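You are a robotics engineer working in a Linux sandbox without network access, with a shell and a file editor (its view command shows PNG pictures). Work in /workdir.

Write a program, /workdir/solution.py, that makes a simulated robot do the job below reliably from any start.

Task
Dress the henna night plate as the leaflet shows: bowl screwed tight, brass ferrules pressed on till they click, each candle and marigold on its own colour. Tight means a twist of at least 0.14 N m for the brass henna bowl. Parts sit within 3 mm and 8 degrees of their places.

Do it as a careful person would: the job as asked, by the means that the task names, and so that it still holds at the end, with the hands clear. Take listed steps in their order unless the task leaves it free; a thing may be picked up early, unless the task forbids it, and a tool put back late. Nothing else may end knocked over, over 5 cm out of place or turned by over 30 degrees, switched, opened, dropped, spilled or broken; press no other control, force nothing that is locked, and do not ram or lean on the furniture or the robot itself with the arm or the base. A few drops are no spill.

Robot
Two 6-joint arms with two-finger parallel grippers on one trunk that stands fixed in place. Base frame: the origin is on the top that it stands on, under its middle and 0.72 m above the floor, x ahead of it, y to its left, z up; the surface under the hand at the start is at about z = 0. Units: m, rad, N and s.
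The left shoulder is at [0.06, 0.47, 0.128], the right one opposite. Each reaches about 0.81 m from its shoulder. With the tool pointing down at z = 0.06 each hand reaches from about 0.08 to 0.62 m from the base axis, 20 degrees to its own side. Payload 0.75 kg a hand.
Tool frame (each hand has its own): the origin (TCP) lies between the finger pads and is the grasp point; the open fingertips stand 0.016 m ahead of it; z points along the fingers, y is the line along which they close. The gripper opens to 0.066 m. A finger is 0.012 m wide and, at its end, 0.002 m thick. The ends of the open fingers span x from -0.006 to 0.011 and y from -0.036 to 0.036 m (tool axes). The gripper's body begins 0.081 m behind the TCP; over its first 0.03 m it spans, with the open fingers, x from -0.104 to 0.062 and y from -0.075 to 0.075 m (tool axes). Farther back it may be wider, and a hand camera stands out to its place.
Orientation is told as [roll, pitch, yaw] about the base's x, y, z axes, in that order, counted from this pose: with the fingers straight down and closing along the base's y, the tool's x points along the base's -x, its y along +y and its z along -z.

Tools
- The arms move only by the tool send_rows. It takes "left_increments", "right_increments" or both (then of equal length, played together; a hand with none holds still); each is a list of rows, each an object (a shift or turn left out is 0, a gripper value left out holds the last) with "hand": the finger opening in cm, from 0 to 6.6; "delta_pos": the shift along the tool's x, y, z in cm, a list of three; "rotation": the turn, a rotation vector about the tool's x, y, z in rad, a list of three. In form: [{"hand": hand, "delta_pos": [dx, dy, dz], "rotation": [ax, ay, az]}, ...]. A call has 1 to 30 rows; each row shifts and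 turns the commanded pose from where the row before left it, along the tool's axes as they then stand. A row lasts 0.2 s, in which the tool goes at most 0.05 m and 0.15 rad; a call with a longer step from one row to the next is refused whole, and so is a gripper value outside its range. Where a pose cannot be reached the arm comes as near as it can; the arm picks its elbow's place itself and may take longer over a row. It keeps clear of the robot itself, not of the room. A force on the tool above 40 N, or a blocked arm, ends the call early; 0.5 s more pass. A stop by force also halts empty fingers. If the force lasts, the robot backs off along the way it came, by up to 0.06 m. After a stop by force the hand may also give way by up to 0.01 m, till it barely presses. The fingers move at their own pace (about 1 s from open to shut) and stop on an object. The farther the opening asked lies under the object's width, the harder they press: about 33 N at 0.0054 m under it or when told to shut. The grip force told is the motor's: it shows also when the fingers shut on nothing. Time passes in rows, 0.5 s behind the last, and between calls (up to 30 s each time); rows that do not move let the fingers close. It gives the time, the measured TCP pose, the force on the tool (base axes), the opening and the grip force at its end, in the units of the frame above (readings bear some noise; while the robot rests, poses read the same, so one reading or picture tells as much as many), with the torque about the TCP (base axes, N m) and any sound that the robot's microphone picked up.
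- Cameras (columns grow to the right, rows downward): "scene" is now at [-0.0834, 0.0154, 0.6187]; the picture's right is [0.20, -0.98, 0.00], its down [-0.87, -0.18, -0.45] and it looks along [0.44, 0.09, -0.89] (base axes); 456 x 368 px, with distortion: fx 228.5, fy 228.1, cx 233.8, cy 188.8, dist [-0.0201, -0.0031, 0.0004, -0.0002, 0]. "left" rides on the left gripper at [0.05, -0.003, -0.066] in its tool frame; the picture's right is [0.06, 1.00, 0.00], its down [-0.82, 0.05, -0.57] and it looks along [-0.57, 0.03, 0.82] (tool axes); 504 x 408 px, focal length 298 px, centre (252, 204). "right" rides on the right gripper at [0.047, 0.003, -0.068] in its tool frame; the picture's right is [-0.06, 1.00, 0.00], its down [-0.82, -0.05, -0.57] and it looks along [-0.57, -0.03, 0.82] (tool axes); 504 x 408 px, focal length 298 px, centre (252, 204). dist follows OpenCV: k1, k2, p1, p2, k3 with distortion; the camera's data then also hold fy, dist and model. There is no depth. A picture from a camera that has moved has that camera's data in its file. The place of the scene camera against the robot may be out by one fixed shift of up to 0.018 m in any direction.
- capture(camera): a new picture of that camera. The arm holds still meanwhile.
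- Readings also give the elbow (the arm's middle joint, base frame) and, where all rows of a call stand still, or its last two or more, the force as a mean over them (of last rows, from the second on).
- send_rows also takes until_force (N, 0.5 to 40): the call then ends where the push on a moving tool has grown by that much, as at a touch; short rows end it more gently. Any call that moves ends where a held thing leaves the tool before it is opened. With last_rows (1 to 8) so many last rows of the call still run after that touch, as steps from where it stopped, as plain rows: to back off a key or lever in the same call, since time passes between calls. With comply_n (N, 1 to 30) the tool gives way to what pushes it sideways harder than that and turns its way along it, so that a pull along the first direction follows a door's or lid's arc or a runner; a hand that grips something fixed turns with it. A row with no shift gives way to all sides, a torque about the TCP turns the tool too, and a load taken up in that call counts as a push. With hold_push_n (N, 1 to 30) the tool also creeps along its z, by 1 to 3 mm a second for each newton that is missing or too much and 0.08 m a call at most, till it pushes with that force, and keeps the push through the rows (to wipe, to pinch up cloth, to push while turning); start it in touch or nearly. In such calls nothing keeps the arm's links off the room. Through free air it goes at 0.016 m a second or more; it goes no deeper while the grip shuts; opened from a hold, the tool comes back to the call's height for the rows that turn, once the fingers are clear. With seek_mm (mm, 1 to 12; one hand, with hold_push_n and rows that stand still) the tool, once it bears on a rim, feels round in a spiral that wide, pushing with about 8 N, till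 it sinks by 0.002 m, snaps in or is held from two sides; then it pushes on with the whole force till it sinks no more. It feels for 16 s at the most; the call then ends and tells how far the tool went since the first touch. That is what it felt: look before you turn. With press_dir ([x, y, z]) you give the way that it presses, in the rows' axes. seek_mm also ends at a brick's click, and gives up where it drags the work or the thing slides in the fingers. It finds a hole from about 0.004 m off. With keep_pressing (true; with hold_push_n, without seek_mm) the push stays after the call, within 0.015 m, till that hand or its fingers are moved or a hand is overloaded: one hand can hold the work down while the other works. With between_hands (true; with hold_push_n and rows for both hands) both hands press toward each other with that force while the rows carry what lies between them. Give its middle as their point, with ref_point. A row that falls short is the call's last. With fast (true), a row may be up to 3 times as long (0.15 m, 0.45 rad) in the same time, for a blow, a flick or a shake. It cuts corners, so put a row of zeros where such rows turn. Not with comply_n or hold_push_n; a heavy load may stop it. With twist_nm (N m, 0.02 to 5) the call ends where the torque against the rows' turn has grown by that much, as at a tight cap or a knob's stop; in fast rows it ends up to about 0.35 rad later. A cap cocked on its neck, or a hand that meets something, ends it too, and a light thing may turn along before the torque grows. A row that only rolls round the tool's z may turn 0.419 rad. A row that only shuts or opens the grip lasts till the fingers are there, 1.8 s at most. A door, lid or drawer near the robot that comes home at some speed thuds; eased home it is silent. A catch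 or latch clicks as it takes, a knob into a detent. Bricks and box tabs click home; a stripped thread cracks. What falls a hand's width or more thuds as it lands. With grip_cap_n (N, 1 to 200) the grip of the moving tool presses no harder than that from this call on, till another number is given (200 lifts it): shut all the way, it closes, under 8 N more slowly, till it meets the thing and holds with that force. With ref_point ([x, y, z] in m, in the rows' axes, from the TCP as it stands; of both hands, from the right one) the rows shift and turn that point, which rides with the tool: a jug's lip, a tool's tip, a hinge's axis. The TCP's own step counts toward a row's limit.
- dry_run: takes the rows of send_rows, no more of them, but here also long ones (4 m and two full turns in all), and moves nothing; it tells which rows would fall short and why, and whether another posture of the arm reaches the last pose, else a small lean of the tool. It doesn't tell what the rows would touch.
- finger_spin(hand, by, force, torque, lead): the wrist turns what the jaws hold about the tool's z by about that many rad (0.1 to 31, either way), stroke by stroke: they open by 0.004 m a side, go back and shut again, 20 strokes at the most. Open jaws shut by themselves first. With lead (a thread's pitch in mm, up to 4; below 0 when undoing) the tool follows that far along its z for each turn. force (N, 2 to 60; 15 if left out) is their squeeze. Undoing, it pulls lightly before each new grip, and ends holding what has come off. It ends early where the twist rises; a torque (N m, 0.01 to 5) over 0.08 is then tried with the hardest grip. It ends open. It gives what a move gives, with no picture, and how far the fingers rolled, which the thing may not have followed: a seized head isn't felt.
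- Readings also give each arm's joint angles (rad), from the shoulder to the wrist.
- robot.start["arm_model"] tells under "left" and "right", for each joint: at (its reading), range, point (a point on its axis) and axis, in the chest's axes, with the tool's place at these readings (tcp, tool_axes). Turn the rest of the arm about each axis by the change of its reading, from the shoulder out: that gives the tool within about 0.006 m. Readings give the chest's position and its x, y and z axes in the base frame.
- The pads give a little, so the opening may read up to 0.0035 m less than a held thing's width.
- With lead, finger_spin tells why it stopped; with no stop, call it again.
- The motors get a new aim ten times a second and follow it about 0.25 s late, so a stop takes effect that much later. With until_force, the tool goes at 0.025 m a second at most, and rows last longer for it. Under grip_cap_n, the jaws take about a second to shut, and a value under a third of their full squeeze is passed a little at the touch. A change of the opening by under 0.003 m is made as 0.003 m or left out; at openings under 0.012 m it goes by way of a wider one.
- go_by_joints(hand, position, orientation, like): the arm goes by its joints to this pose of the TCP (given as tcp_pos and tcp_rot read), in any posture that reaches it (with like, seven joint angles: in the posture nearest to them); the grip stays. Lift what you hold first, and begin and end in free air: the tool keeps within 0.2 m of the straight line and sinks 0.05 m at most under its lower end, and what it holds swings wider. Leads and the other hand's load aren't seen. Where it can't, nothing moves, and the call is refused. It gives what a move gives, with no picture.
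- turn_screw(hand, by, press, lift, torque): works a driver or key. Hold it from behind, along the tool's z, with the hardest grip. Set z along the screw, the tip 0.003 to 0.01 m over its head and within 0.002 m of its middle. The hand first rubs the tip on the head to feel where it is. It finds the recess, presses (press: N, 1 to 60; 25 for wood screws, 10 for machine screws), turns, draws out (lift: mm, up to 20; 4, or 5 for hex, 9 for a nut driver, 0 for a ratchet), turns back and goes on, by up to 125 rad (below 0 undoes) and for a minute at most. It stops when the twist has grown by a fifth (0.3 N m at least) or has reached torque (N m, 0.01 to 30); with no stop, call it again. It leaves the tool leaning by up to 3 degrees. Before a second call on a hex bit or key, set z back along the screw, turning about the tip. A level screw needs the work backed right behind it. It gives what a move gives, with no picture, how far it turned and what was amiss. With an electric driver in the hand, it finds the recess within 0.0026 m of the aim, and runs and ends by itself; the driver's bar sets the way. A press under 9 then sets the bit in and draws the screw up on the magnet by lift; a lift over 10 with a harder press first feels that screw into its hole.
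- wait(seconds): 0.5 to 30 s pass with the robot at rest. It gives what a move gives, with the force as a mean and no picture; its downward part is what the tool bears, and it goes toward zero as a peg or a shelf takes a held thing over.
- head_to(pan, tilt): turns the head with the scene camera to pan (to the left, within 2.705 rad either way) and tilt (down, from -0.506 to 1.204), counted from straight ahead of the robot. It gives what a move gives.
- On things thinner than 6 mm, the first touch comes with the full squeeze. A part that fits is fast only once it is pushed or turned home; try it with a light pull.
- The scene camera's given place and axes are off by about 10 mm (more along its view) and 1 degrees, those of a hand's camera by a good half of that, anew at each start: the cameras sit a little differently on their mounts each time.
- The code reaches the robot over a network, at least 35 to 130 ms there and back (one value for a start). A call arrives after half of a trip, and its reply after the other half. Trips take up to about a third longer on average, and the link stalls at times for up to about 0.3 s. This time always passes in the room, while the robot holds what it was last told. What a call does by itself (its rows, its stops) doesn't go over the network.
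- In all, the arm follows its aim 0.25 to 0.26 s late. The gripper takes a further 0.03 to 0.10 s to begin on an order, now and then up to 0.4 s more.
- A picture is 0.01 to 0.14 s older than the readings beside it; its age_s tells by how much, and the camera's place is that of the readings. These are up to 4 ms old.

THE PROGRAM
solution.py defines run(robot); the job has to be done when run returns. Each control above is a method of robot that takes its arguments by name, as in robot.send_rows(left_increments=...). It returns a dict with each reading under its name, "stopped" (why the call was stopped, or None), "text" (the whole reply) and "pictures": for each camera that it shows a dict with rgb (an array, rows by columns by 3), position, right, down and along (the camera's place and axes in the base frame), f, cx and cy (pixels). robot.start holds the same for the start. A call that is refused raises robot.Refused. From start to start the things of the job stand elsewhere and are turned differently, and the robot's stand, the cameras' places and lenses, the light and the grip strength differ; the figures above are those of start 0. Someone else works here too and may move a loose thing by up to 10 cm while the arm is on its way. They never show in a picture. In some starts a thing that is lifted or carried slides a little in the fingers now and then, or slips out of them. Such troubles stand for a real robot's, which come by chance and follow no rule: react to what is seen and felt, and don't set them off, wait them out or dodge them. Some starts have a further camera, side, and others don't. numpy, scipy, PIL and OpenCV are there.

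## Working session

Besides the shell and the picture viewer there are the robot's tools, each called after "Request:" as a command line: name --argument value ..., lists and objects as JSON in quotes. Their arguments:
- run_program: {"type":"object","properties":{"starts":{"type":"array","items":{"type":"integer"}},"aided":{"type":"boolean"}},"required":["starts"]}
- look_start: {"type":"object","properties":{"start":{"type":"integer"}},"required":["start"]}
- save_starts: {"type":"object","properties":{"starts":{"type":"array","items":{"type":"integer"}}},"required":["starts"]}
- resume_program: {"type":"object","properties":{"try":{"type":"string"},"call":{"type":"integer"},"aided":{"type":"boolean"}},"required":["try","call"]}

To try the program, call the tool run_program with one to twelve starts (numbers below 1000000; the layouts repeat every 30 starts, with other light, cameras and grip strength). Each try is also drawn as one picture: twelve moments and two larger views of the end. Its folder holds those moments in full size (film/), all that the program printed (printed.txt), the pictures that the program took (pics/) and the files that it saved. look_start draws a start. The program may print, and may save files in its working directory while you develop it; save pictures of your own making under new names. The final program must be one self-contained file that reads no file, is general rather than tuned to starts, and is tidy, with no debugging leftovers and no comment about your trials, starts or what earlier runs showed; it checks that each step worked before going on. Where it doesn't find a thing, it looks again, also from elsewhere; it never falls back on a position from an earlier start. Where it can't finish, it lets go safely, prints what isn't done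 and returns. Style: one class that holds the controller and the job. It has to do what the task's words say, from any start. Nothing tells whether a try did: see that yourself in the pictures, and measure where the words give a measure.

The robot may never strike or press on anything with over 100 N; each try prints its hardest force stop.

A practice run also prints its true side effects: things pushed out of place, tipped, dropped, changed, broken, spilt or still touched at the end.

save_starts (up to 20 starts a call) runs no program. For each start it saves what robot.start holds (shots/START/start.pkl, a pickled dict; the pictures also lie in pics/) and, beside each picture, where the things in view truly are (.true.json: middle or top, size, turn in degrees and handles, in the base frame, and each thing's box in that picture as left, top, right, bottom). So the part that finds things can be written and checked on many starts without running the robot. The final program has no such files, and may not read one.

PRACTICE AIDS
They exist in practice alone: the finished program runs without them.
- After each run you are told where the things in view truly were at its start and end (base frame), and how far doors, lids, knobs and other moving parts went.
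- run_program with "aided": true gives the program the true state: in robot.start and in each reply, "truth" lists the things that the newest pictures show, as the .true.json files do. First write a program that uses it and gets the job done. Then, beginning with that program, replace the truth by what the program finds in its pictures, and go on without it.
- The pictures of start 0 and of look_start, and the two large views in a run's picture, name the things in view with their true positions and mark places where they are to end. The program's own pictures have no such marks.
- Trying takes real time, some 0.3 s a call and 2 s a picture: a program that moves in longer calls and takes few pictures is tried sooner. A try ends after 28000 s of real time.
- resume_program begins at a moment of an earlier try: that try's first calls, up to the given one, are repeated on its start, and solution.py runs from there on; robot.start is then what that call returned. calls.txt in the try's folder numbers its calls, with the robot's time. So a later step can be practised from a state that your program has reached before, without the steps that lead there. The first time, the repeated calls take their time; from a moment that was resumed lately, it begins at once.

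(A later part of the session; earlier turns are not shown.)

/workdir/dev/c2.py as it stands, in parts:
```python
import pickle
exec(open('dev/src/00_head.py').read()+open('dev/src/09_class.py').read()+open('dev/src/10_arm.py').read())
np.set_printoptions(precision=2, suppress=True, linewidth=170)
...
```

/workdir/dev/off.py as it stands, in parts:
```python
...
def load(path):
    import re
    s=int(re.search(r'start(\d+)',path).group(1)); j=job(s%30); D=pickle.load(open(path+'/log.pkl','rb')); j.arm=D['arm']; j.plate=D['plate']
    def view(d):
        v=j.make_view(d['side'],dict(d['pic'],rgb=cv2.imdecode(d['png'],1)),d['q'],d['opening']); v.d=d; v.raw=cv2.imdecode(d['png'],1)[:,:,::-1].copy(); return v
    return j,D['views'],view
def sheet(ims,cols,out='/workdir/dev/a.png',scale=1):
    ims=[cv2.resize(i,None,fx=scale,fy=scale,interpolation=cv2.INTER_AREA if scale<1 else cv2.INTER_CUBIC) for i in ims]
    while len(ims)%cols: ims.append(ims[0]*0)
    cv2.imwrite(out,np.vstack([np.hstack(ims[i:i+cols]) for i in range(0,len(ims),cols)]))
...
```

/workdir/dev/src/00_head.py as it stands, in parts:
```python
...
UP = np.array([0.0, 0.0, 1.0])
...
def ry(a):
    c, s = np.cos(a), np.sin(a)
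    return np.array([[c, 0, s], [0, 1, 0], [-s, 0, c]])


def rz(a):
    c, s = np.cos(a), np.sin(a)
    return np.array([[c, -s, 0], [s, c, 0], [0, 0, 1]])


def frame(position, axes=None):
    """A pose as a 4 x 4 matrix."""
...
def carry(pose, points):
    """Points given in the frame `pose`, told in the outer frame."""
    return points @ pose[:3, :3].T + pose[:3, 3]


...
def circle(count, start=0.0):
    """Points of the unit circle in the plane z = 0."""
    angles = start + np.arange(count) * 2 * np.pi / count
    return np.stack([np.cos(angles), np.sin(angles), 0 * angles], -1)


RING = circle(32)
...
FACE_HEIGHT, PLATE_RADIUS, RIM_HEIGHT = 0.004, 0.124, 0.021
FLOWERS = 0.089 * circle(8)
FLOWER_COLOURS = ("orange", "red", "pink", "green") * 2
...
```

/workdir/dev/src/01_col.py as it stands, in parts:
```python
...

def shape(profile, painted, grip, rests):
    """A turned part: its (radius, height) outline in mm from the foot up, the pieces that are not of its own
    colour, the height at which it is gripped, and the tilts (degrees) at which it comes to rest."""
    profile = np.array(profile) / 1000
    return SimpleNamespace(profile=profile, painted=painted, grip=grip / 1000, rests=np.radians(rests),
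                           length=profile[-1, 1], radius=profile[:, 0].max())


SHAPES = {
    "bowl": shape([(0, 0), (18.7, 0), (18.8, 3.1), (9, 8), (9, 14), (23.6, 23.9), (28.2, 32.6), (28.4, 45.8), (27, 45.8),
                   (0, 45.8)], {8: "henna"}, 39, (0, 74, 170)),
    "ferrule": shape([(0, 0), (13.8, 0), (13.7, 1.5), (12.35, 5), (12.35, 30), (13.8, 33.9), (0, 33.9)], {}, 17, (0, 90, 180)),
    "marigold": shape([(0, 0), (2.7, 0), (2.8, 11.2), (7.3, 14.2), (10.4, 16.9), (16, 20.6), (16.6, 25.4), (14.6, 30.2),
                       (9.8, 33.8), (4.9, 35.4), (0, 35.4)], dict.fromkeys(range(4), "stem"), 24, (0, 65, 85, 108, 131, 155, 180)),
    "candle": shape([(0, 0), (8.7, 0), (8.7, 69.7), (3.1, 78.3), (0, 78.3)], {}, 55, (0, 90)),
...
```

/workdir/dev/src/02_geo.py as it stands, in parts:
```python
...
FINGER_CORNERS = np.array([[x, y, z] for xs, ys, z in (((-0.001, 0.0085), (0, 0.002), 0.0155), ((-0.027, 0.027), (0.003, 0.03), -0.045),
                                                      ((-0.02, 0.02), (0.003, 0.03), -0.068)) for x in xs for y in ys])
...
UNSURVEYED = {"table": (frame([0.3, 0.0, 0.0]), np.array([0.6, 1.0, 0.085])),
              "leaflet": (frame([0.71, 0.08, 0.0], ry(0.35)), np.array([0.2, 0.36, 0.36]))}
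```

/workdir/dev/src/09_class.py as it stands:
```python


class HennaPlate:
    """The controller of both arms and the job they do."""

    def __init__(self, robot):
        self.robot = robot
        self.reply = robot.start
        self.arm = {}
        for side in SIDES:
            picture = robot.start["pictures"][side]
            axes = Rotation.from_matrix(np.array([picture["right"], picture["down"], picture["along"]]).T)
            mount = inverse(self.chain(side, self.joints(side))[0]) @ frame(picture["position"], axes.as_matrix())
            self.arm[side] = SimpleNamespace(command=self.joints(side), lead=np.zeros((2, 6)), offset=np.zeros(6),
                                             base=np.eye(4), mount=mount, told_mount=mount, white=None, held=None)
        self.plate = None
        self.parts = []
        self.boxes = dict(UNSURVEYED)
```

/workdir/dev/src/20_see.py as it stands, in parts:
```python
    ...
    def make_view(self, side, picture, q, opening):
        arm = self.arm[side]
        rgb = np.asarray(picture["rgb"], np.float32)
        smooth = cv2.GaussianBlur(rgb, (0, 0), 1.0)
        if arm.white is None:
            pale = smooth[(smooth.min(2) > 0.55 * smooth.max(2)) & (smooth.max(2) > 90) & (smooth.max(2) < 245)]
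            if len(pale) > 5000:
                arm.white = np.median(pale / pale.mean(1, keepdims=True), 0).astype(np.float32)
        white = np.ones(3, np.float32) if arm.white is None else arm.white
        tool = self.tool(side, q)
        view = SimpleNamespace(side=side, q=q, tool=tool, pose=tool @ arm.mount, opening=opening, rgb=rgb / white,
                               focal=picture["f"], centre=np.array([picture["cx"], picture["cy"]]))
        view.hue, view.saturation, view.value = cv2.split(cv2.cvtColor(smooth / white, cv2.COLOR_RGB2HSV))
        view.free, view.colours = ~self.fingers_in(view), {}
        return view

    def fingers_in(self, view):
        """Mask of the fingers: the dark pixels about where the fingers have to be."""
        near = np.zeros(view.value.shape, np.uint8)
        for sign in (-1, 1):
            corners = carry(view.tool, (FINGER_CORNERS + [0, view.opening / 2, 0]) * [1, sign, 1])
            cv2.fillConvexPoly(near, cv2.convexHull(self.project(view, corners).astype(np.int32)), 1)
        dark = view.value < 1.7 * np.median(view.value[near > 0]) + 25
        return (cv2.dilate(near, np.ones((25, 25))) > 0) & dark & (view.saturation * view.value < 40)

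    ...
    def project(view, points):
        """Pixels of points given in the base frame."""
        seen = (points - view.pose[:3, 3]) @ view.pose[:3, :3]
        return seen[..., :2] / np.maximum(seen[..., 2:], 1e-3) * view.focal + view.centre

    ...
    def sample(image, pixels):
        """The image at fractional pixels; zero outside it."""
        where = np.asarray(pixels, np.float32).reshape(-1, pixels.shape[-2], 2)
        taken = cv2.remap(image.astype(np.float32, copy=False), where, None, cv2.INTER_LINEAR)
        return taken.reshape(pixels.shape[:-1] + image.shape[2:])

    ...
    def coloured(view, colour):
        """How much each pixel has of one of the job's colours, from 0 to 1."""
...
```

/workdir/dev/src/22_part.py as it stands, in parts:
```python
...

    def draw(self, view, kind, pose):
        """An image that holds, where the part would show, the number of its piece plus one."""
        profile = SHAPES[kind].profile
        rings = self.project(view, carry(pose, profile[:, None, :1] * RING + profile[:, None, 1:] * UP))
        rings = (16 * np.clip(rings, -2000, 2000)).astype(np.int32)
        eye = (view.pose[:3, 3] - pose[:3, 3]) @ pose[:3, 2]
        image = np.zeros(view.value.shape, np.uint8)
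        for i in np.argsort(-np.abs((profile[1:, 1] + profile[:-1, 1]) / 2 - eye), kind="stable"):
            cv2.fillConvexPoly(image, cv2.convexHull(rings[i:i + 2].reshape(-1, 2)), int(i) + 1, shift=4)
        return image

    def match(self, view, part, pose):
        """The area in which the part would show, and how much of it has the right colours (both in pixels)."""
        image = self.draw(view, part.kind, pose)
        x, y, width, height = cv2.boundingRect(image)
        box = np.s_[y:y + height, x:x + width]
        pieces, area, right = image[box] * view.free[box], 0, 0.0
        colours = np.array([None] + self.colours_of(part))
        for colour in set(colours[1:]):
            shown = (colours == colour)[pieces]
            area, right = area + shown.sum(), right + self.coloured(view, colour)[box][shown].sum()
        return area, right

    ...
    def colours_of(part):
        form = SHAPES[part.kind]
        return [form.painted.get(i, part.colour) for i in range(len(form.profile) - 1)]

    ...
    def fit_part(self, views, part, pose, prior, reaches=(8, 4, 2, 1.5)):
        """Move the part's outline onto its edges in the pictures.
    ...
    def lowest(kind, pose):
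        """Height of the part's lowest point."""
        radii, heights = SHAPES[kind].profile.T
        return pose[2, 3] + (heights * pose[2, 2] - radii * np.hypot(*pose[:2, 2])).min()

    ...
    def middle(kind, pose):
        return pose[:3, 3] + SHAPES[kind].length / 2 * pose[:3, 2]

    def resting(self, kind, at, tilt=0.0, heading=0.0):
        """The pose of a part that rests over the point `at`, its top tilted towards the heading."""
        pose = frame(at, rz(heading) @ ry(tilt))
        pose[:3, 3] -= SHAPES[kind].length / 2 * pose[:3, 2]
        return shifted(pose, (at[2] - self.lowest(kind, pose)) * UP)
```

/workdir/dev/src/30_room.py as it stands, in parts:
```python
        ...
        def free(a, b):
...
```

View /workdir/dev/a.png

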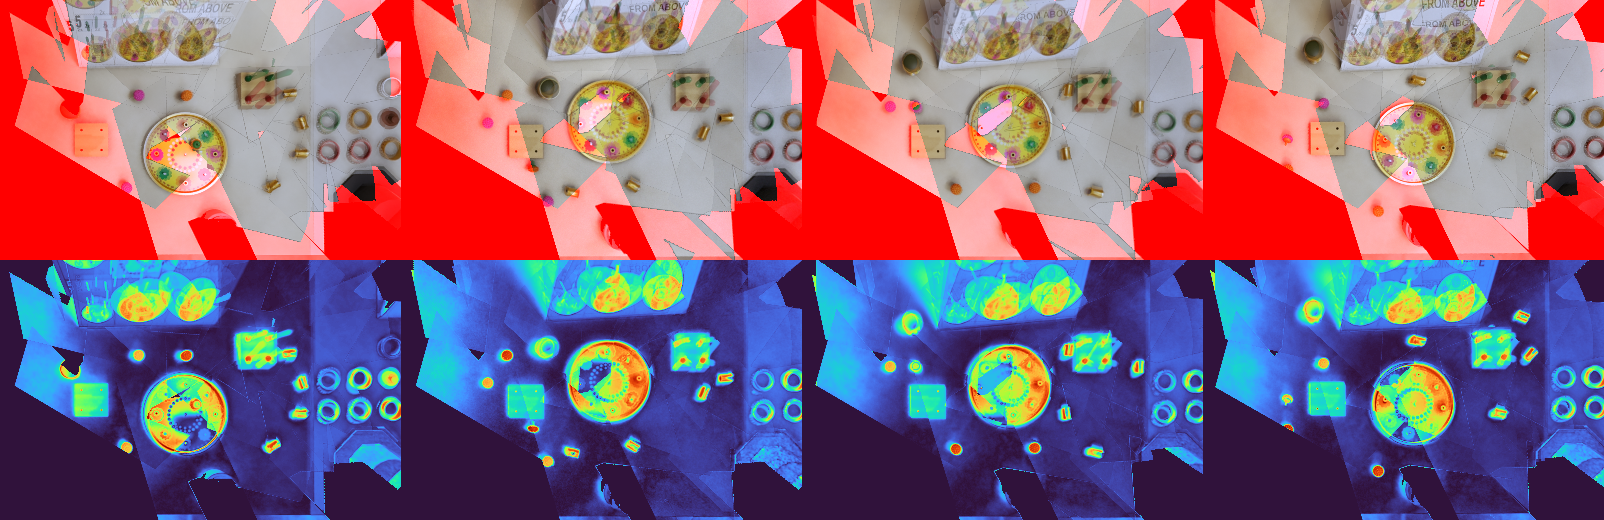

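```bash
cd /workdir; python3 - <<'E'
p='dev/src/01_col.py'; s=open(p).read()
s=s.replace('def shape(profile, painted, grip, rests):','def shape(profile, painted, heart, grip, rests):').replace('painted=painted, grip=grip / 1000,','painted=painted, heart=heart / 1000, grip=grip / 1000,\n                          ')
s=s.replace('colour, the height at which it is gripped,','colour, the heights of its bulk and of the grip on it,')
s=s.replace('{8: "henna"}, 39','{8: "henna"}, 34, 41').replace('{}, 17,','{}, 17, 17,').replace('"stem"), 24,','"stem"), 25, 24,').replace('{}, 55,','{}, 40, 55,')
s+='''PARTS = (("bowl", "brass", 1), ("ferrule", "brass", 4), ("marigold", "pink", 2), ("marigold", "orange", 2),
         ("candle", "green", 2), ("candle", "red", 2))

# The leaflet leans back from its front edge; its printed plates (to the left, up the sheet, two radii) mark it.
LEAFLET_LEAN, LEAFLET_SIZE = 0.49, (0.42, 0.305)
PRINTS = np.array([(152, 195, 45, 32), (-49, 191, 45, 32), (-149, 191, 45, 32), (152, 47, 45, 32), (25, 64, 69, 48),
                   (-126, 69, 52, 52)]) / 1000
BLOCK_SIZE, BLOCK_HEIGHT = 0.1, 0.02
CELL = 0.004
TABLE = np.stack(np.meshgrid(np.arange(-0.08, 0.72, CELL), np.arange(-0.52, 0.64, CELL), [0.0], indexing="ij"), -1)[:, :, 0]
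'''
open(p,'w').write(s)
p='dev/src/22_part.py'; s=open(p).read()
s=s.replace("        pose[:3, 3] -= SHAPES[kind].length / 2 * pose[:3, 2]\n","        pose[:3, 3] -= SHAPES[kind].heart * pose[:3, 2]\n")
s=s.replace("return pose[:3, 3] + SHAPES[kind].length / 2 * pose[:3, 2]","return pose[:3, 3] + SHAPES[kind].heart * pose[:3, 2]")
s=s.replace("pieces, area, right = image[box] * view.free[box], 0, 0.0","pieces, area, right = image[box], 0, 0.0")
s=s.replace("shown = (colours == colour)[pieces]","shown = (colours == colour)[pieces] & self.telling(view, colour)[box]")
s=s.replace("The area in which the part would show,","The telling area in which the part would show,")
open(p,'w').write(s)
p='dev/src/20_see.py'; s=open(p).read()
s=s.replace("view.free, view.colours = ~self.fingers_in(view), {}","view.free, view.colours, view.telling = ~self.fingers_in(view), {}, {}")
s=s.replace('''    def fingers_in(self, view):
        """Mask of the fingers: the dark pixels about where the fingers have to be."""
        near = np.zeros(view.value.shape, np.uint8)
        for sign in (-1, 1):
            corners = carry(view.tool, (FINGER_CORNERS + [0, view.opening / 2, 0]) * [1, sign, 1])
            cv2.fillConvexPoly(near, cv2.convexHull(self.project(view, corners).astype(np.int32)), 1)
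''','''    def paint(self, image, view, points, value=1):
        """Fill in the convex thing that has these corners."""
        ahead = (points - view.pose[:3, 3]) @ view.pose[:3, 2] > 0.005
        if ahead.any():
            pixels = np.clip(self.project(view, points[ahead]), -2e4, 2e4)
            cv2.fillConvexPoly(image, cv2.convexHull((16 * pixels).astype(np.int32)), value, shift=4)

    def fingers_in(self, view):
        """Mask of the fingers: the dark pixels about where the fingers have to be."""
        near = np.zeros(view.value.shape, np.uint8)
        for sign in (-1, 1):
            self.paint(near, view, carry(view.tool, (FINGER_CORNERS + [0, view.opening / 2, 0]) * [1, sign, 1]))
''')
open(p,'w').write(s)
p='dev/src/09_class.py'; s=open(p).read()
s=s.replace("        self.plate = None\n","        self.plate = self.leaflet = None\n").replace("        self.boxes = dict(UNSURVEYED)\n","        self.boxes = dict(UNSURVEYED)\n        self.random = np.random.default_rng(0)\n")
open(p,'w').write(s)
E
cat > dev/src/24_find.py <<'E'

    # ------------------------------------------------------------------ finding things

    def telling(self, view, colour):
        """Mask of the pixels in which this colour would betray a part: not the fingers, the leaflet or like paint."""
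        if colour not in view.telling:
            known = np.zeros(view.value.shape, np.uint8)
            if self.leaflet is not None and colour != "henna":
                corners = [[0, y, z] for y in np.linspace(-0.5, 0.5, 8) for z in np.linspace(0.04, 1, 6)]
                self.paint(known, view, carry(self.leaflet, np.array(corners) * (0, *LEAFLET_SIZE)))
            for place, painted in zip(FLOWERS, FLOWER_COLOURS):
                if painted in ALIKE[colour]:
                    self.paint(known, view, carry(self.plate, place + 0.022 * RING))
                if painted in ("pink", "orange") and colour in ("brass", "orange"):
                    self.paint(known, view, carry(self.plate, place + np.r_[0.009 * RING, 0.009 * RING + 0.018 * UP]))
            for a, b in zip(RING, np.roll(RING, 1, 0)) if colour in ("brass", "orange") else ():
                self.paint(known, view, carry(self.plate, np.array([r * p + z * UP for p in (a, b) for r, z in RIM])))
            view.telling[colour] = view.free & (known == 0)
        return view.telling[colour]

    def mosaic(self, views, points, layers):
        """Sums over the pictures, at these points, of the images that `layers` gives for each."""
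        total = 0
        for view in views:
            near = np.linalg.norm(points - view.pose[:3, 3], axis=-1) < 0.56
            total = total + self.sample(np.dstack(layers(view)), self.project(view, points)) * near[..., None]
        return np.moveaxis(total, -1, 0)

    def find_leaflet(self, views):
        """The leaflet's pose, from the printed plates on its white sheet."""
        rings = np.array([[[0, y + s * a * p[0], z + s * b * p[1]] for y, z, a, b in PRINTS for p in circle(8, 0.4)]
                          for s in (0.72, 1.22)])
        best, steps = np.array([0.5, 0.08, 0.0]), np.array([0.008, 0.008, 0.05])
        for counts in ((13, 32, 3), (3, 3, 3)):
            xs, ys, yaws = (b + s * np.arange(-n, n + 1) for b, s, n in zip(best, steps, counts))
            places = np.array([[x, y, 0] for x in xs for y in ys])
            scores = []
            for yaw in yaws:
                points = places[:, None] + (rings @ (rz(yaw) @ ry(LEAFLET_LEAN)).T)[:, None]
                colour, seen = self.mosaic(views, points, lambda v: [np.minimum(v.saturation, 0.55) * v.free, v.free])
                mean = colour / (seen + 1e-3)
                scores.append(((mean[0] - mean[1]) * np.minimum(seen.min(0), 2)).mean(1))
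            i, k = np.unravel_index(np.argmax(scores), np.shape(scores))
            best, steps = np.r_[places[k, :2], yaws[i]], steps / 3
        self.contrast = np.max(scores)
        return frame([*best[:2], 0], rz(best[2]) @ ry(LEAFLET_LEAN)) if np.max(scores) > 0.2 else None

    def find_blocks(self, views):
        """The middles of the two wooden blocks, from their edges against the paler table."""
        colour, seen = self.mosaic(views, TABLE + BLOCK_HEIGHT * UP, lambda v: [np.minimum(v.saturation, 0.5) * v.free, v.free])
        mean, half = colour / (seen + 1e-3), round(BLOCK_SIZE / CELL / 2)
        sides = []
        for axis, size in ((0, (2 * half - 3, 3)), (1, (3, 2 * half - 3))):
            strip = cv2.blur(mean, size)
            sides += [np.roll(strip, s * (half - 2), axis) - np.roll(strip, s * (half + 4), axis) for s in (-1, 1)]
        score = np.sort(np.clip(sides, -0.1, 0.25), 0)[:3].mean(0) + 0.2 * np.mean(sides, 0)
        score[(np.linalg.norm(TABLE - self.plate[:3, 3], axis=2) < PLATE_RADIUS + 0.04) | (TABLE[..., 0] > 0.5)
              | (cv2.erode(seen, np.ones((2 * half, 2 * half))) < 0.5)] = 0
        blocks = []
        while len(blocks) < 2 and score.max() > 0.08:
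            blocks.append(TABLE.reshape(-1, 3)[score.argmax()]); self.contrast = score.max()
            score[np.abs(TABLE - blocks[-1]).max(2) < BLOCK_SIZE] = 0
        return blocks

    def spots(self, views, part, near=None, within=0.0):
        """Points of the table over which the pictures agree on a patch of the part's colours, likeliest first."""
        form, colours = SHAPES[part.kind], set(self.colours_of(part))

        def layers(view):
            telling = self.telling(view, part.colour)
            return [np.minimum(sum(self.coloured(view, colour) for colour in colours), 1) * telling, telling]

        size = 2 * round(0.75 * form.radius / CELL) + 1
        disc = cv2.getStructuringElement(cv2.MORPH_ELLIPSE, (size, size)).astype(np.float32)
        found = []
        for height in (form.heart, form.radius) if part.kind == "candle" else (form.heart,):
            have, seen = (cv2.filter2D(x, -1, disc / disc.sum()) for x in self.mosaic(views, TABLE + height * UP, layers))
            share = cv2.GaussianBlur(have / (seen + 0.3), (0, 0), 1.0)
            peak = (share > 0.3) & (share >= cv2.dilate(share, np.ones((7, 7))))
            if near is not None:
                peak &= np.linalg.norm((TABLE - near)[..., :2], axis=2) < within
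            found += zip(share[peak], TABLE[peak])
        return [at for _, at in sorted(found, key=lambda item: -item[0])]

    def floor(self, at):
        """Height of what lies under a point."""
        if np.linalg.norm(at[:2] - self.plate[:2, 3]) < PLATE_RADIUS - 0.01:
            return FACE_HEIGHT
        return 0.0

    def recognise(self, views, part, at):
        """The pose near `at` in which the part fits the pictures best, and how well it does (0 to 1)."""
        form = SHAPES[part.kind]
        at = np.r_[at[:2], self.floor(at)]
        standing = self.resting(part.kind, at)

        def worth(view):
            ahead = (at - view.pose[:3, 3]) @ view.pose[:3, 2] > 0.05
            return ahead and self.match(view, part, standing)[0]

        views = [view for area, view in sorted(zip(map(worth, views), views), key=lambda item: -item[0])[:3] if area > 60]
        if not views:
            return standing, 0.0

        def gain(pose):
            return sum(2 * right - area for area, right in (self.match(view, part, pose) for view in views))

        fits = []
        for tilt in form.rests:
            headings = np.arange(12) * np.pi / 6 if 0.1 < tilt < 3.1 else [0.0]
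            guess = max((self.resting(part.kind, at, tilt, heading) for heading in headings), key=gain)

            def prior(pose):
                leaning = np.arccos(np.clip(pose[2, 2], -1, 1)) - tilt if len(headings) > 1 else pose[:2, 2]
                return np.r_[(self.lowest(part.kind, pose) - at[2]) / 0.002, leaning / form.wobble]

            pose, on_edge = self.fit_part(views, part, guess, prior, (10, 5, 2.5, 1.5))
            area, right = np.sum([self.match(view, part, pose) for view in views], 0)
            fits.append(((2 * right - area) + on_edge * area, pose, on_edge * right / (area + 1)))
        _, pose, quality = max(fits, key=lambda item: item[0])
        return pose, quality

    def openness(self, view, pose):
        """Evidence that a ferrule's wide mouth is at its top (above 0) rather than at its foot (below 0)."""
        length = SHAPES["ferrule"].length
        top = (view.pose[:3, 3] - pose[:3, 3]) @ pose[:3, 2] > length / 2
        end, sign = pose[:3, 3] + top * length * pose[:3, 2], 1 if top else -1
        offset = view.pose[:3, 3] - end
        across = 0.018 * view.focal * sign * (offset @ pose[:3, 2]) / (offset @ offset)
        pixels = self.project(view, end + np.array([0.0015, 0.0062, 0.012])[:, None, None] * (RING @ pose[:3, :3].T))
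        if across < 9 or self.sample(view.free, pixels).mean() < 0.9:
            return 0.0
        middle, between, rim = np.log(np.median(self.sample(view.value, pixels), axis=1) + 5)
        return sign * np.clip((rim - between) - (between - middle), -0.6, 0.6) * min(across / 20, 1)
E
python3 - <<'E'
p='/workdir/dev/src/01_col.py'; s=open(p).read()
s=s.replace('\n\n\ndef shape','''
ALIKE = {"pink": ("pink",), "red": ("red",), "orange": ("orange",), "brass": ("orange",), "green": ("green",),
         "stem": ("green",), "henna": ()}


def shape''')
s=s.replace("rests=np.radians(rests),","rests=np.radians(rests), wobble=0.2 if len(rests) > 3 else 0.02,")
open(p,'w').write(s)
p='/workdir/dev/src/00_head.py'; s=open(p).read()
s=s.replace("FLOWERS = 0.089","RIM = ((0.111, 0.0), (0.126, -0.004), (0.126, 0.018), (0.119, 0.018))\nFLOWERS = 0.089")
open(p,'w').write(s)
E
cat > dev/t7.py <<'E'
exec(open('/workdir/dev/off.py').read())
N={'bowl':'brass henna bowl','ferrule':'candle ferrule','marigold':'plastic marigold','candle':'candle'}
for s in sys.argv[1:]:
    j,V,view=load(f'runs/{s}'); vs=[view(d) for d in V if d['tag'] in('survey','leaf')]
    T={(t['name'],tuple(t['centre'])):t for d in V for t in d['truth']}.values()
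    t0=time.time(); j.leaflet=j.find_leaflet(vs); L=[t for t in T if t['name']=='leaflet' and t['centre'][1]>-0.4][0]
    print(s,'leaf',round(j.contrast,2),np.round(1000*(j.leaflet[:2,3]+[0.0965,0]-L['centre'][:2])),round(np.degrees(np.arctan2(j.leaflet[1,0],j.leaflet[0,0]))-L['yaw']-90,1),'blocks',[np.round(b[:2],3).tolist() for b in j.find_blocks(vs)],round(j.contrast,2),'%.1fs'%(time.time()-t0))
    for kind,colour,n in PARTS:
        part=SimpleNamespace(kind=kind,colour=colour); t0=time.time(); out=[]; got=[]
        for at in j.spots(vs,part)[:n+6]:
            pose,q=j.recognise(vs,part,at); m=carry(pose,SHAPES[kind].length/2*UP)
            if any(np.linalg.norm(m-g)<0.015 for g in got): continue
            got.append(m)
            t=min((t for t in T if t['name']==N[kind]),key=lambda t:np.linalg.norm(m-t['centre'])); e=np.linalg.norm(m-t['centre'])
            out.append('%.2f'%q+('(%d,%d/%d)'%(1000*e,np.degrees(np.arccos(pose[2,2])),t['tilt']) if e<0.02 else 'X[%.2f,%.2f]'%tuple(m[:2])))
        print('  ',kind,colour,' '.join(out),'%.1fs'%(time.time()-t0))
E
python3 dev/t7.py 010_start{2,6,8,14,22,26}
```

```text
010_start2 leaf 0.64 [5. 0.] -0.0 blocks [[0.412, -0.116], [0.264, 0.376]] 0.3 1.0sTraceback (most recent call last):
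  File "/workdir/dev/t7.py", line 11, in <module>
    pose,q=j.recognise(vs,part,at); m=carry(pose,SHAPES[kind].length/2*UP)
           ~~~~~~~~~~~^^^^^^^^^^^^
  File "<string>", line 783, in recognise
  File "<string>", line 783, in <lambda>
TypeError: The numpy boolean negative, the `-` operator, is not supported, use the `~` operator or the logical_not function instead.
```

```bash
cd /workdir; sed -i 's/return ahead and self.match(view, part, standing)\[0\]/return self.match(view, part, standing)[0] if ahead else 0/' dev/src/24_find.py; python3 dev/t7.py 010_start{2,6,8,14,22,26}
```

```text
010_start2 leaf 0.64 [5. 0.] -0.0 blocks [[0.412, -0.116], [0.264, 0.376]] 0.3 1.0s
   bowl brass 0.33(5,0/0) 0.06X[0.13,-0.15] 0.11X[0.32,-0.43] 0.03X[0.31,-0.24] 0.4s
   ferrule brass 0.52(1,90/91) 0.47(2,89/91) 0.47(3,90/91) 0.45(1,90/91) 0.09X[0.31,-0.45] 0.09X[0.25,-0.50] 0.08X[0.25,-0.53] 0.06X[0.40,0.09] 0.09X[0.24,0.07] 0.7s
   marigold pink 0.86(5,11/0) 0.82(3,11/0) 0.00X[0.16,0.16] 0.00X[0.28,0.03] 0.08X[0.44,-0.10] 0.13(4,168/180) 0.08X[0.45,-0.16] 1.4s
   marigold orange 0.69(3,3/0) 0.00X[0.16,0.17] 0.46(3,171/180) 0.21X[0.32,-0.54] 0.00X[0.28,0.03] 0.07X[0.44,-0.10] 0.08X[0.45,-0.16] 1.5s
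   candle green 0.33(2,1/0) 0.21(4,0/0) 0.07X[0.25,0.06] 0.08X[0.46,-0.16] 0.04X[0.33,-0.37] 0.5s
   candle red 0.46(1,1/0) 0.42(2,0/0) 0.06X[0.21,-0.46] 0.06X[0.22,-0.37] 0.04X[0.23,-0.41] 0.5s
010_start6 leaf 0.54 [ 1. -2.] -0.1 blocks [[0.408, -0.216], [0.264, 0.28]] 0.27 0.8s
   bowl brass 0.56(8,0/0) 0.03X[0.12,0.14] 0.03X[0.33,-0.30] 0.3s
   ferrule brass 0.39(5,89/91) 0.43(4,90/91) 0.49(6,90/91) 0.43(5,90/91) 0.06X[0.33,-0.53] 0.4s
   marigold pink 0.69(12,46/0) 0.81(8,6/0) 0.00X[0.26,-0.04] 0.05X[0.43,-0.20] 0.03X[0.43,-0.26] 0.00X[0.37,0.10] 0.04X[0.31,-0.45] 1.4s
   marigold orange 0.84(9,15/0) 0.00X[0.26,-0.04] 0.70(7,85/84) 0.06X[0.44,-0.19] 0.03X[0.43,-0.26] 0.00X[0.37,0.11] 0.04X[0.31,-0.45] 1.4s
   candle green 0.33(5,0/0) 0.33(5,0/0) 0.05X[0.30,-0.46] 0.4s
   candle red 0.40(4,0/0) 0.36(6,0/0) 0.05X[0.21,-0.47] 0.10(11,0/0) 0.03X[0.22,-0.42] 0.4s
010_start8 leaf 0.59 [  7. -12.] -0.3 blocks [[0.412, -0.216], [0.268, 0.28]] 0.3 0.8s
   bowl brass 0.35(3,0/0) 0.03X[0.54,-0.31] 0.04X[0.40,0.11] 0.02X[0.12,-0.21] 0.4s
   ferrule brass 0.59(2,90/91) 0.55(1,89/91) 0.39(0,90/91) 0.40(1,89/91) 0.06X[0.34,-0.53] 0.4s
   marigold pink 0.68(1,8/0) 0.87(3,10/0) 0.00X[0.27,-0.08] 0.05X[0.45,-0.19] 0.05X[0.44,-0.25] 0.00X[0.19,0.08] 0.03X[0.31,-0.45] 1.4s
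   marigold orange 0.80(1,5/0) 0.81(2,0/0) 0.00X[0.27,-0.08] 0.04X[0.45,-0.19] 0.05X[0.44,-0.25] 0.00X[0.19,0.09] 0.03X[0.31,-0.45] 1.4s
   candle green 0.30(1,0/0) 0.29(2,0/0) 0.04X[0.31,-0.47] 0.3s
   candle red 0.33(1,0/0) 0.40(1,0/0) 0.06X[0.22,-0.48] 0.3s
010_start14 leaf 0.54 [ -2. -13.] 0.7 blocks [[0.26, 0.276], [0.404, -0.228]] 0.26 0.8s
   bowl brass 0.59(7,1/0) 0.04X[0.41,-0.14] 0.3s
   ferrule brass 0.45(6,89/91) 0.26(6,89/91) 0.34(8,90/91) 0.35(7,90/91) 0.05X[0.33,-0.53] 0.10X[0.12,-0.05] 0.07X[0.11,0.19] 0.04X[0.47,0.32] 0.6s
   marigold pink 0.81(8,5/0) 0.63(7,161/180) 0.00X[0.25,-0.04] 0.05X[0.44,-0.20] 0.06X[0.44,-0.26] 0.00X[0.36,0.10] 1.1s
   marigold orange 0.74(7,6/0) 0.62(6,7/0) 0.00X[0.25,-0.04] 0.05X[0.44,-0.20] 0.12(9,159/180) 0.06X[0.44,-0.26] 0.00X[0.36,0.10] 1.3s
   candle green 0.28(7,0/0) 0.35(6,0/0) 0.13X[0.37,0.31] 0.04X[0.30,-0.47] 0.4s
   candle red 0.31(7,0/0) 0.37(7,0/0) 0.03X[0.22,-0.47] 0.3s
010_start22 leaf 0.56 [11.  0.] 0.9 blocks [[0.416, -0.212], [0.268, 0.28]] 0.29 0.8s
   bowl brass 0.63(6,0/0) 0.03X[0.43,0.03] 0.04X[0.50,-0.30] 0.04X[0.40,-0.32] 0.03X[0.22,-0.22] 0.5s
   ferrule brass 0.17(13,90/91) 0.47(5,90/91) 0.48(7,90/91) 0.52(7,89/91) 0.08X[0.51,0.32] 0.13X[0.05,0.12] 0.08X[0.34,-0.50] 0.5s
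   marigold pink 0.69(5,5/0) 0.00X[0.18,-0.03] 0.68(4,130/131) 0.07X[0.45,-0.19] 0.04X[0.45,-0.25] 0.00X[0.31,0.07] 0.05X[0.32,-0.45] 1.4s
   marigold orange 0.68(2,0/0) 0.00X[0.18,-0.03] 0.06X[0.45,-0.19] 0.74(8,81/0) 0.05X[0.45,-0.25] 0.00X[0.31,0.07] 0.05X[0.32,-0.45] 0.10(9,150/131) 1.4s
   candle green 0.35(6,1/0) 0.39(6,0/0) 0.07X[0.32,-0.47] 0.22X[0.26,0.40] 0.03X[0.31,-0.42] 0.5s
   candle red 0.47(6,1/0) 0.41(6,0/0) 0.11X[0.22,-0.47] 0.04X[0.23,-0.42] 0.14X[0.41,-0.26] 0.04X[0.25,-0.52] 0.5s
010_start26 leaf 0.56 [ 5. -2.] -1.0 blocks [[0.404, -0.22], [0.268, 0.28]] 0.25 0.8s
   bowl brass 0.05X[0.09,-0.15] 0.25(2,0/0) 0.04X[0.45,-0.28] 0.04X[0.30,-0.12] 0.4s
   ferrule brass 0.41(2,89/91) 0.45(0,90/91) 0.41(1,89/91) 0.14X[0.19,-0.11] 0.11(7,90/91) 0.05X[0.34,-0.52] 0.5s
   marigold pink 0.85(2,5/0) 0.00X[0.42,0.09] 0.84(0,3/0) 0.00X[0.30,-0.03] 0.06X[0.45,-0.20] 0.04X[0.44,-0.25] 0.04X[0.30,-0.45] 1.4s
   marigold orange 0.82(0,1/0) 0.00X[0.42,0.09] 0.00X[0.30,-0.03] 0.63(1,0/0) 0.06X[0.45,-0.20] 0.04X[0.44,-0.25] 0.04X[0.30,-0.45] 1.6s
   candle green 0.32(1,1/0) 0.35(2,0/0) 0.04X[0.30,-0.46] 0.3s
   candle red 0.40(1,0/0) 0.35(1,1/0) 0.07X[0.21,-0.47] 0.3s
```

```bash
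cd /workdir; python3 - <<'E'
p='dev/src/22_part.py'; s=open(p).read()
s=s.replace('''    def draw(self, view, kind, pose):
        """An image that holds, where the part would show, the number of its piece plus one."""
        profile = SHAPES[kind].profile
''','''    def bare(self, kind, pose):
        """The part's profile without what is sunk into a block, a socket or a ferrule."""
        profile, foot = SHAPES[kind].profile, pose[:3, 3]
        sunk = 0.0
        if kind in MOUTH_HEIGHT and pose[2, 2] > 0.97:
            if np.linalg.norm(carry(self.plate, FLOWERS)[:, :2] - foot[:2], axis=1).min() < 0.005:
                sunk = FACE_HEIGHT + MOUTH_HEIGHT[kind] - foot[2]
            elif kind == "candle" and self.on_block(foot):
                sunk = BLOCK_HEIGHT - foot[2]
        return np.maximum(profile, [0, np.clip(sunk, 0, profile[2, 1] - 1e-4)])

    def on_block(self, at):
        return any(np.abs(at - block)[:2].max() < BLOCK_SIZE / 2 for block in self.blocks)

    def draw(self, view, kind, pose):
        """An image that holds, where the part would show, the number of its piece plus one."""
        profile = self.bare(kind, pose)
''')
s=s.replace('''        profile = SHAPES[kind].profile
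        eye = carry(inverse''','''        profile = self.bare(kind, pose)
        eye = carry(inverse''')
open(p,'w').write(s)
p='dev/src/00_head.py'; s=open(p).read()
s=s.replace("FLOWERS = 0.089",'MOUTH_HEIGHT = {"marigold": 0.017, "candle": 0.034}\nFLOWERS = 0.089')
open(p,'w').write(s)
p='dev/src/09_class.py'; s=open(p).read()
s=s.replace("self.parts = []","self.parts, self.blocks = [], []")
open(p,'w').write(s)
p='dev/src/01_col.py'; s=open(p).read()
s=s.replace(" wobble=0.2 if len(rests) > 3 else 0.02,","").replace("(0, 65, 85, 108, 131, 155, 180)","(0, 52, 84, 108, 131, 155, 180)")
open(p,'w').write(s)
p='dev/src/24_find.py'; s=open(p).read()
s=s.replace("form, colours = SHAPES[part.kind], set(self.colours_of(part))",'form, colours = SHAPES[part.kind], set(self.colours_of(part)) - {"stem"}')
s=s.replace('''    def floor(self, at):
        """Height of what lies under a point."""''','''    def floor(self, kind, at):
        """Height of what a part rests on at this point."""''').replace('''            return FACE_HEIGHT
        return 0.0''','''            return FACE_HEIGHT
        return BLOCK_HEIGHT if kind != "candle" and self.on_block(at) else 0.0''').replace("self.floor(at)","self.floor(part.kind, at)")
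s=s.replace('''        views = [view for area, view in sorted(zip(map(worth, views), views), key=lambda item: -item[0])[:3] if area > 60]
        if not views:
            return standing, 0.0
''','''        views = [view for area, view in sorted(zip(map(worth, views), views), key=lambda item: -item[0]) if area > 60]
        views = [view for view in views if view.side == views[0].side][:3]
        if not views:
            return standing, 0.0
''')
a=s.index("        fits = []\n"); b=s.index("    def openness")
s=s[:a]+'''        fits = []
        for tilt in form.rests:
            lying = 0.1 < tilt < 3.1
            guesses = [self.resting(part.kind, at, tilt, heading) for heading in np.arange(12 if lying else 1) * np.pi / 6]

            def prior(pose):
                leaning = np.arccos(np.clip(pose[2, 2], -1, 1)) - tilt if lying else pose[:2, 2]
                loose = lying and part.kind == "marigold"
                return np.r_[(self.lowest(part.kind, pose) - at[2]) / 0.002, leaning / (0.1 if loose else 0.015)]

            for guess in sorted(guesses, key=gain)[-3 if part.kind == "ferrule" else -1:]:
                pose, on_edge = self.fit_part(views, part, guess, prior, (12, 6, 3, 1.5))
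                area, right = np.sum([self.match(view, part, pose) for view in views], 0)
                fits.append((2 * right - area + (on_edge + (0 if tilt else 0.05)) * area, pose, on_edge * right / (area + 1)))
        _, pose, quality = max(fits, key=lambda item: item[0])
        return pose, quality

'''+s[b:]
open(p,'w').write(s)
E
sed -i 's/^    print(s,.leaf./    j.blocks=j.find_blocks(vs)\n&/' dev/t7.py; sed -i "s/ if e<0.02 else 'X\[%.2f,%.2f\]'%tuple(m\[:2\]))/ if e<0.02 else 'X[%.2f,%.2f]'%tuple(m[:2]) if q>0.1 else 'x')/" dev/t7.py;  python3 dev/t7.py 010_start{2,6,8,14,22,26} | sed 's/0\.[01][0-9]x //g'
```

```text
010_start2 leaf 0.3 [5. 0.] -0.0 blocks [[0.412, -0.116], [0.264, 0.376]] 0.3 1.0s
   bowl brass 0.34(5,0/0) 0.11X[0.32,-0.43] 0.4s
   ferrule brass 0.49(1,89/91) 0.47(2,90/91) 0.45(3,89/91) 0.43(1,89/91) 1.2s
   marigold pink 0.79(4,0/0) 0.78(12,51/0) 0.4s
   marigold orange 0.69(3,0/0) 0.21X[0.32,-0.54] 0.5s
   candle green 0.50(3,0/0) 0.46(4,0/0) 0.17X[0.46,-0.14] 0.5s
   candle red 0.63(2,0/0) 0.58(3,0/0) 0.4s
010_start6 leaf 0.27 [ 1. -2.] -0.1 blocks [[0.408, -0.216], [0.264, 0.28]] 0.27 0.8s
   bowl brass 0.56(8,0/0) 0.3s
   ferrule brass 0.39(5,90/91) 0.43(4,89/91) 0.50(6,90/91) 0.44(5,90/91) 0.6s
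   marigold pink 0.73(7,0/0) 0.80(8,0/0) 0.3s
   marigold orange 0.80(8,0/0) 0.69(7,82/84) 0.4s
   candle green 0.51(5,0/0) 0.51(5,0/0) 0.4s
   candle red 0.58(5,0/0) 0.54(5,0/0) 0.06(9,0/0) 0.4s
010_start8 leaf 0.3 [  7. -12.] -0.3 blocks [[0.412, -0.216], [0.268, 0.28]] 0.3 0.8s
   bowl brass 0.35(3,0/0) 0.4s
   ferrule brass 0.59(2,90/91) 0.55(1,89/91) 0.41(0,90/91) 0.40(1,90/91) 0.7s
   marigold pink 0.77(2,0/0) 0.83(2,0/0) 0.4s
   marigold orange 0.78(2,0/0) 0.81(2,0/0) 0.4s
   candle green 0.44(2,0/0) 0.47(2,0/0) 0.3s
   candle red 0.54(1,0/0) 0.53(1,0/0) 0.3s
010_start14 leaf 0.26 [ -2. -13.] 0.7 blocks [[0.26, 0.276], [0.404, -0.228]] 0.26 0.8s
   bowl brass 0.59(7,0/0) 0.3s
   ferrule brass 0.40(6,89/91) 0.31(6,89/91) 0.34(8,90/91) 0.40(7,90/91) 0.9s
   marigold pink 0.79(7,0/0) 0.45(7,157/180) 0.3s
   marigold orange 0.75(7,0/0) 0.59(7,0/0) 0.3s
   candle green 0.48(7,0/0) 0.49(6,0/0) 0.13X[0.37,0.31] 0.4s
   candle red 0.54(7,0/0) 0.50(7,0/0) 0.3s
010_start22 leaf 0.29 [11.  0.] 0.9 blocks [[0.416, -0.212], [0.268, 0.28]] 0.29 0.9s
   bowl brass 0.61(6,0/0) 0.5s
   ferrule brass 0.57(5,89/91) 0.47(6,89/91) 0.48(7,90/91) 0.52(7,90/91) 0.14X[0.05,0.12] 0.9s
   marigold pink 0.67(5,0/0) 0.69(4,131/131) 0.4s
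   marigold orange 0.68(2,0/0) 0.74(6,130/0) 0.3s
   candle green 0.58(6,0/0) 0.58(6,0/0) 0.19X[0.26,0.40] 0.5s
   candle red 0.66(6,1/0) 0.65(6,0/0) 0.11X[0.22,-0.47] 0.15(19,0/0) 0.5s
010_start26 leaf 0.25 [ 5. -2.] -1.0 blocks [[0.404, -0.22], [0.268, 0.28]] 0.25 0.9s
   bowl brass 0.25(2,0/0) 0.4s
   ferrule brass 0.37(3,90/91) 0.45(0,89/91) 0.39(2,90/91) 0.15X[0.20,-0.11] 0.38(1,90/91) 0.7s
   marigold pink 0.84(1,0/0) 0.85(0,0/0) 0.4s
   marigold orange 0.83(0,0/0) 0.58(1,0/0) 0.5s
   candle green 0.52(1,0/0) 0.55(2,0/0) 0.3s
   candle red 0.55(1,0/0) 0.50(1,0/0) 0.3s
```

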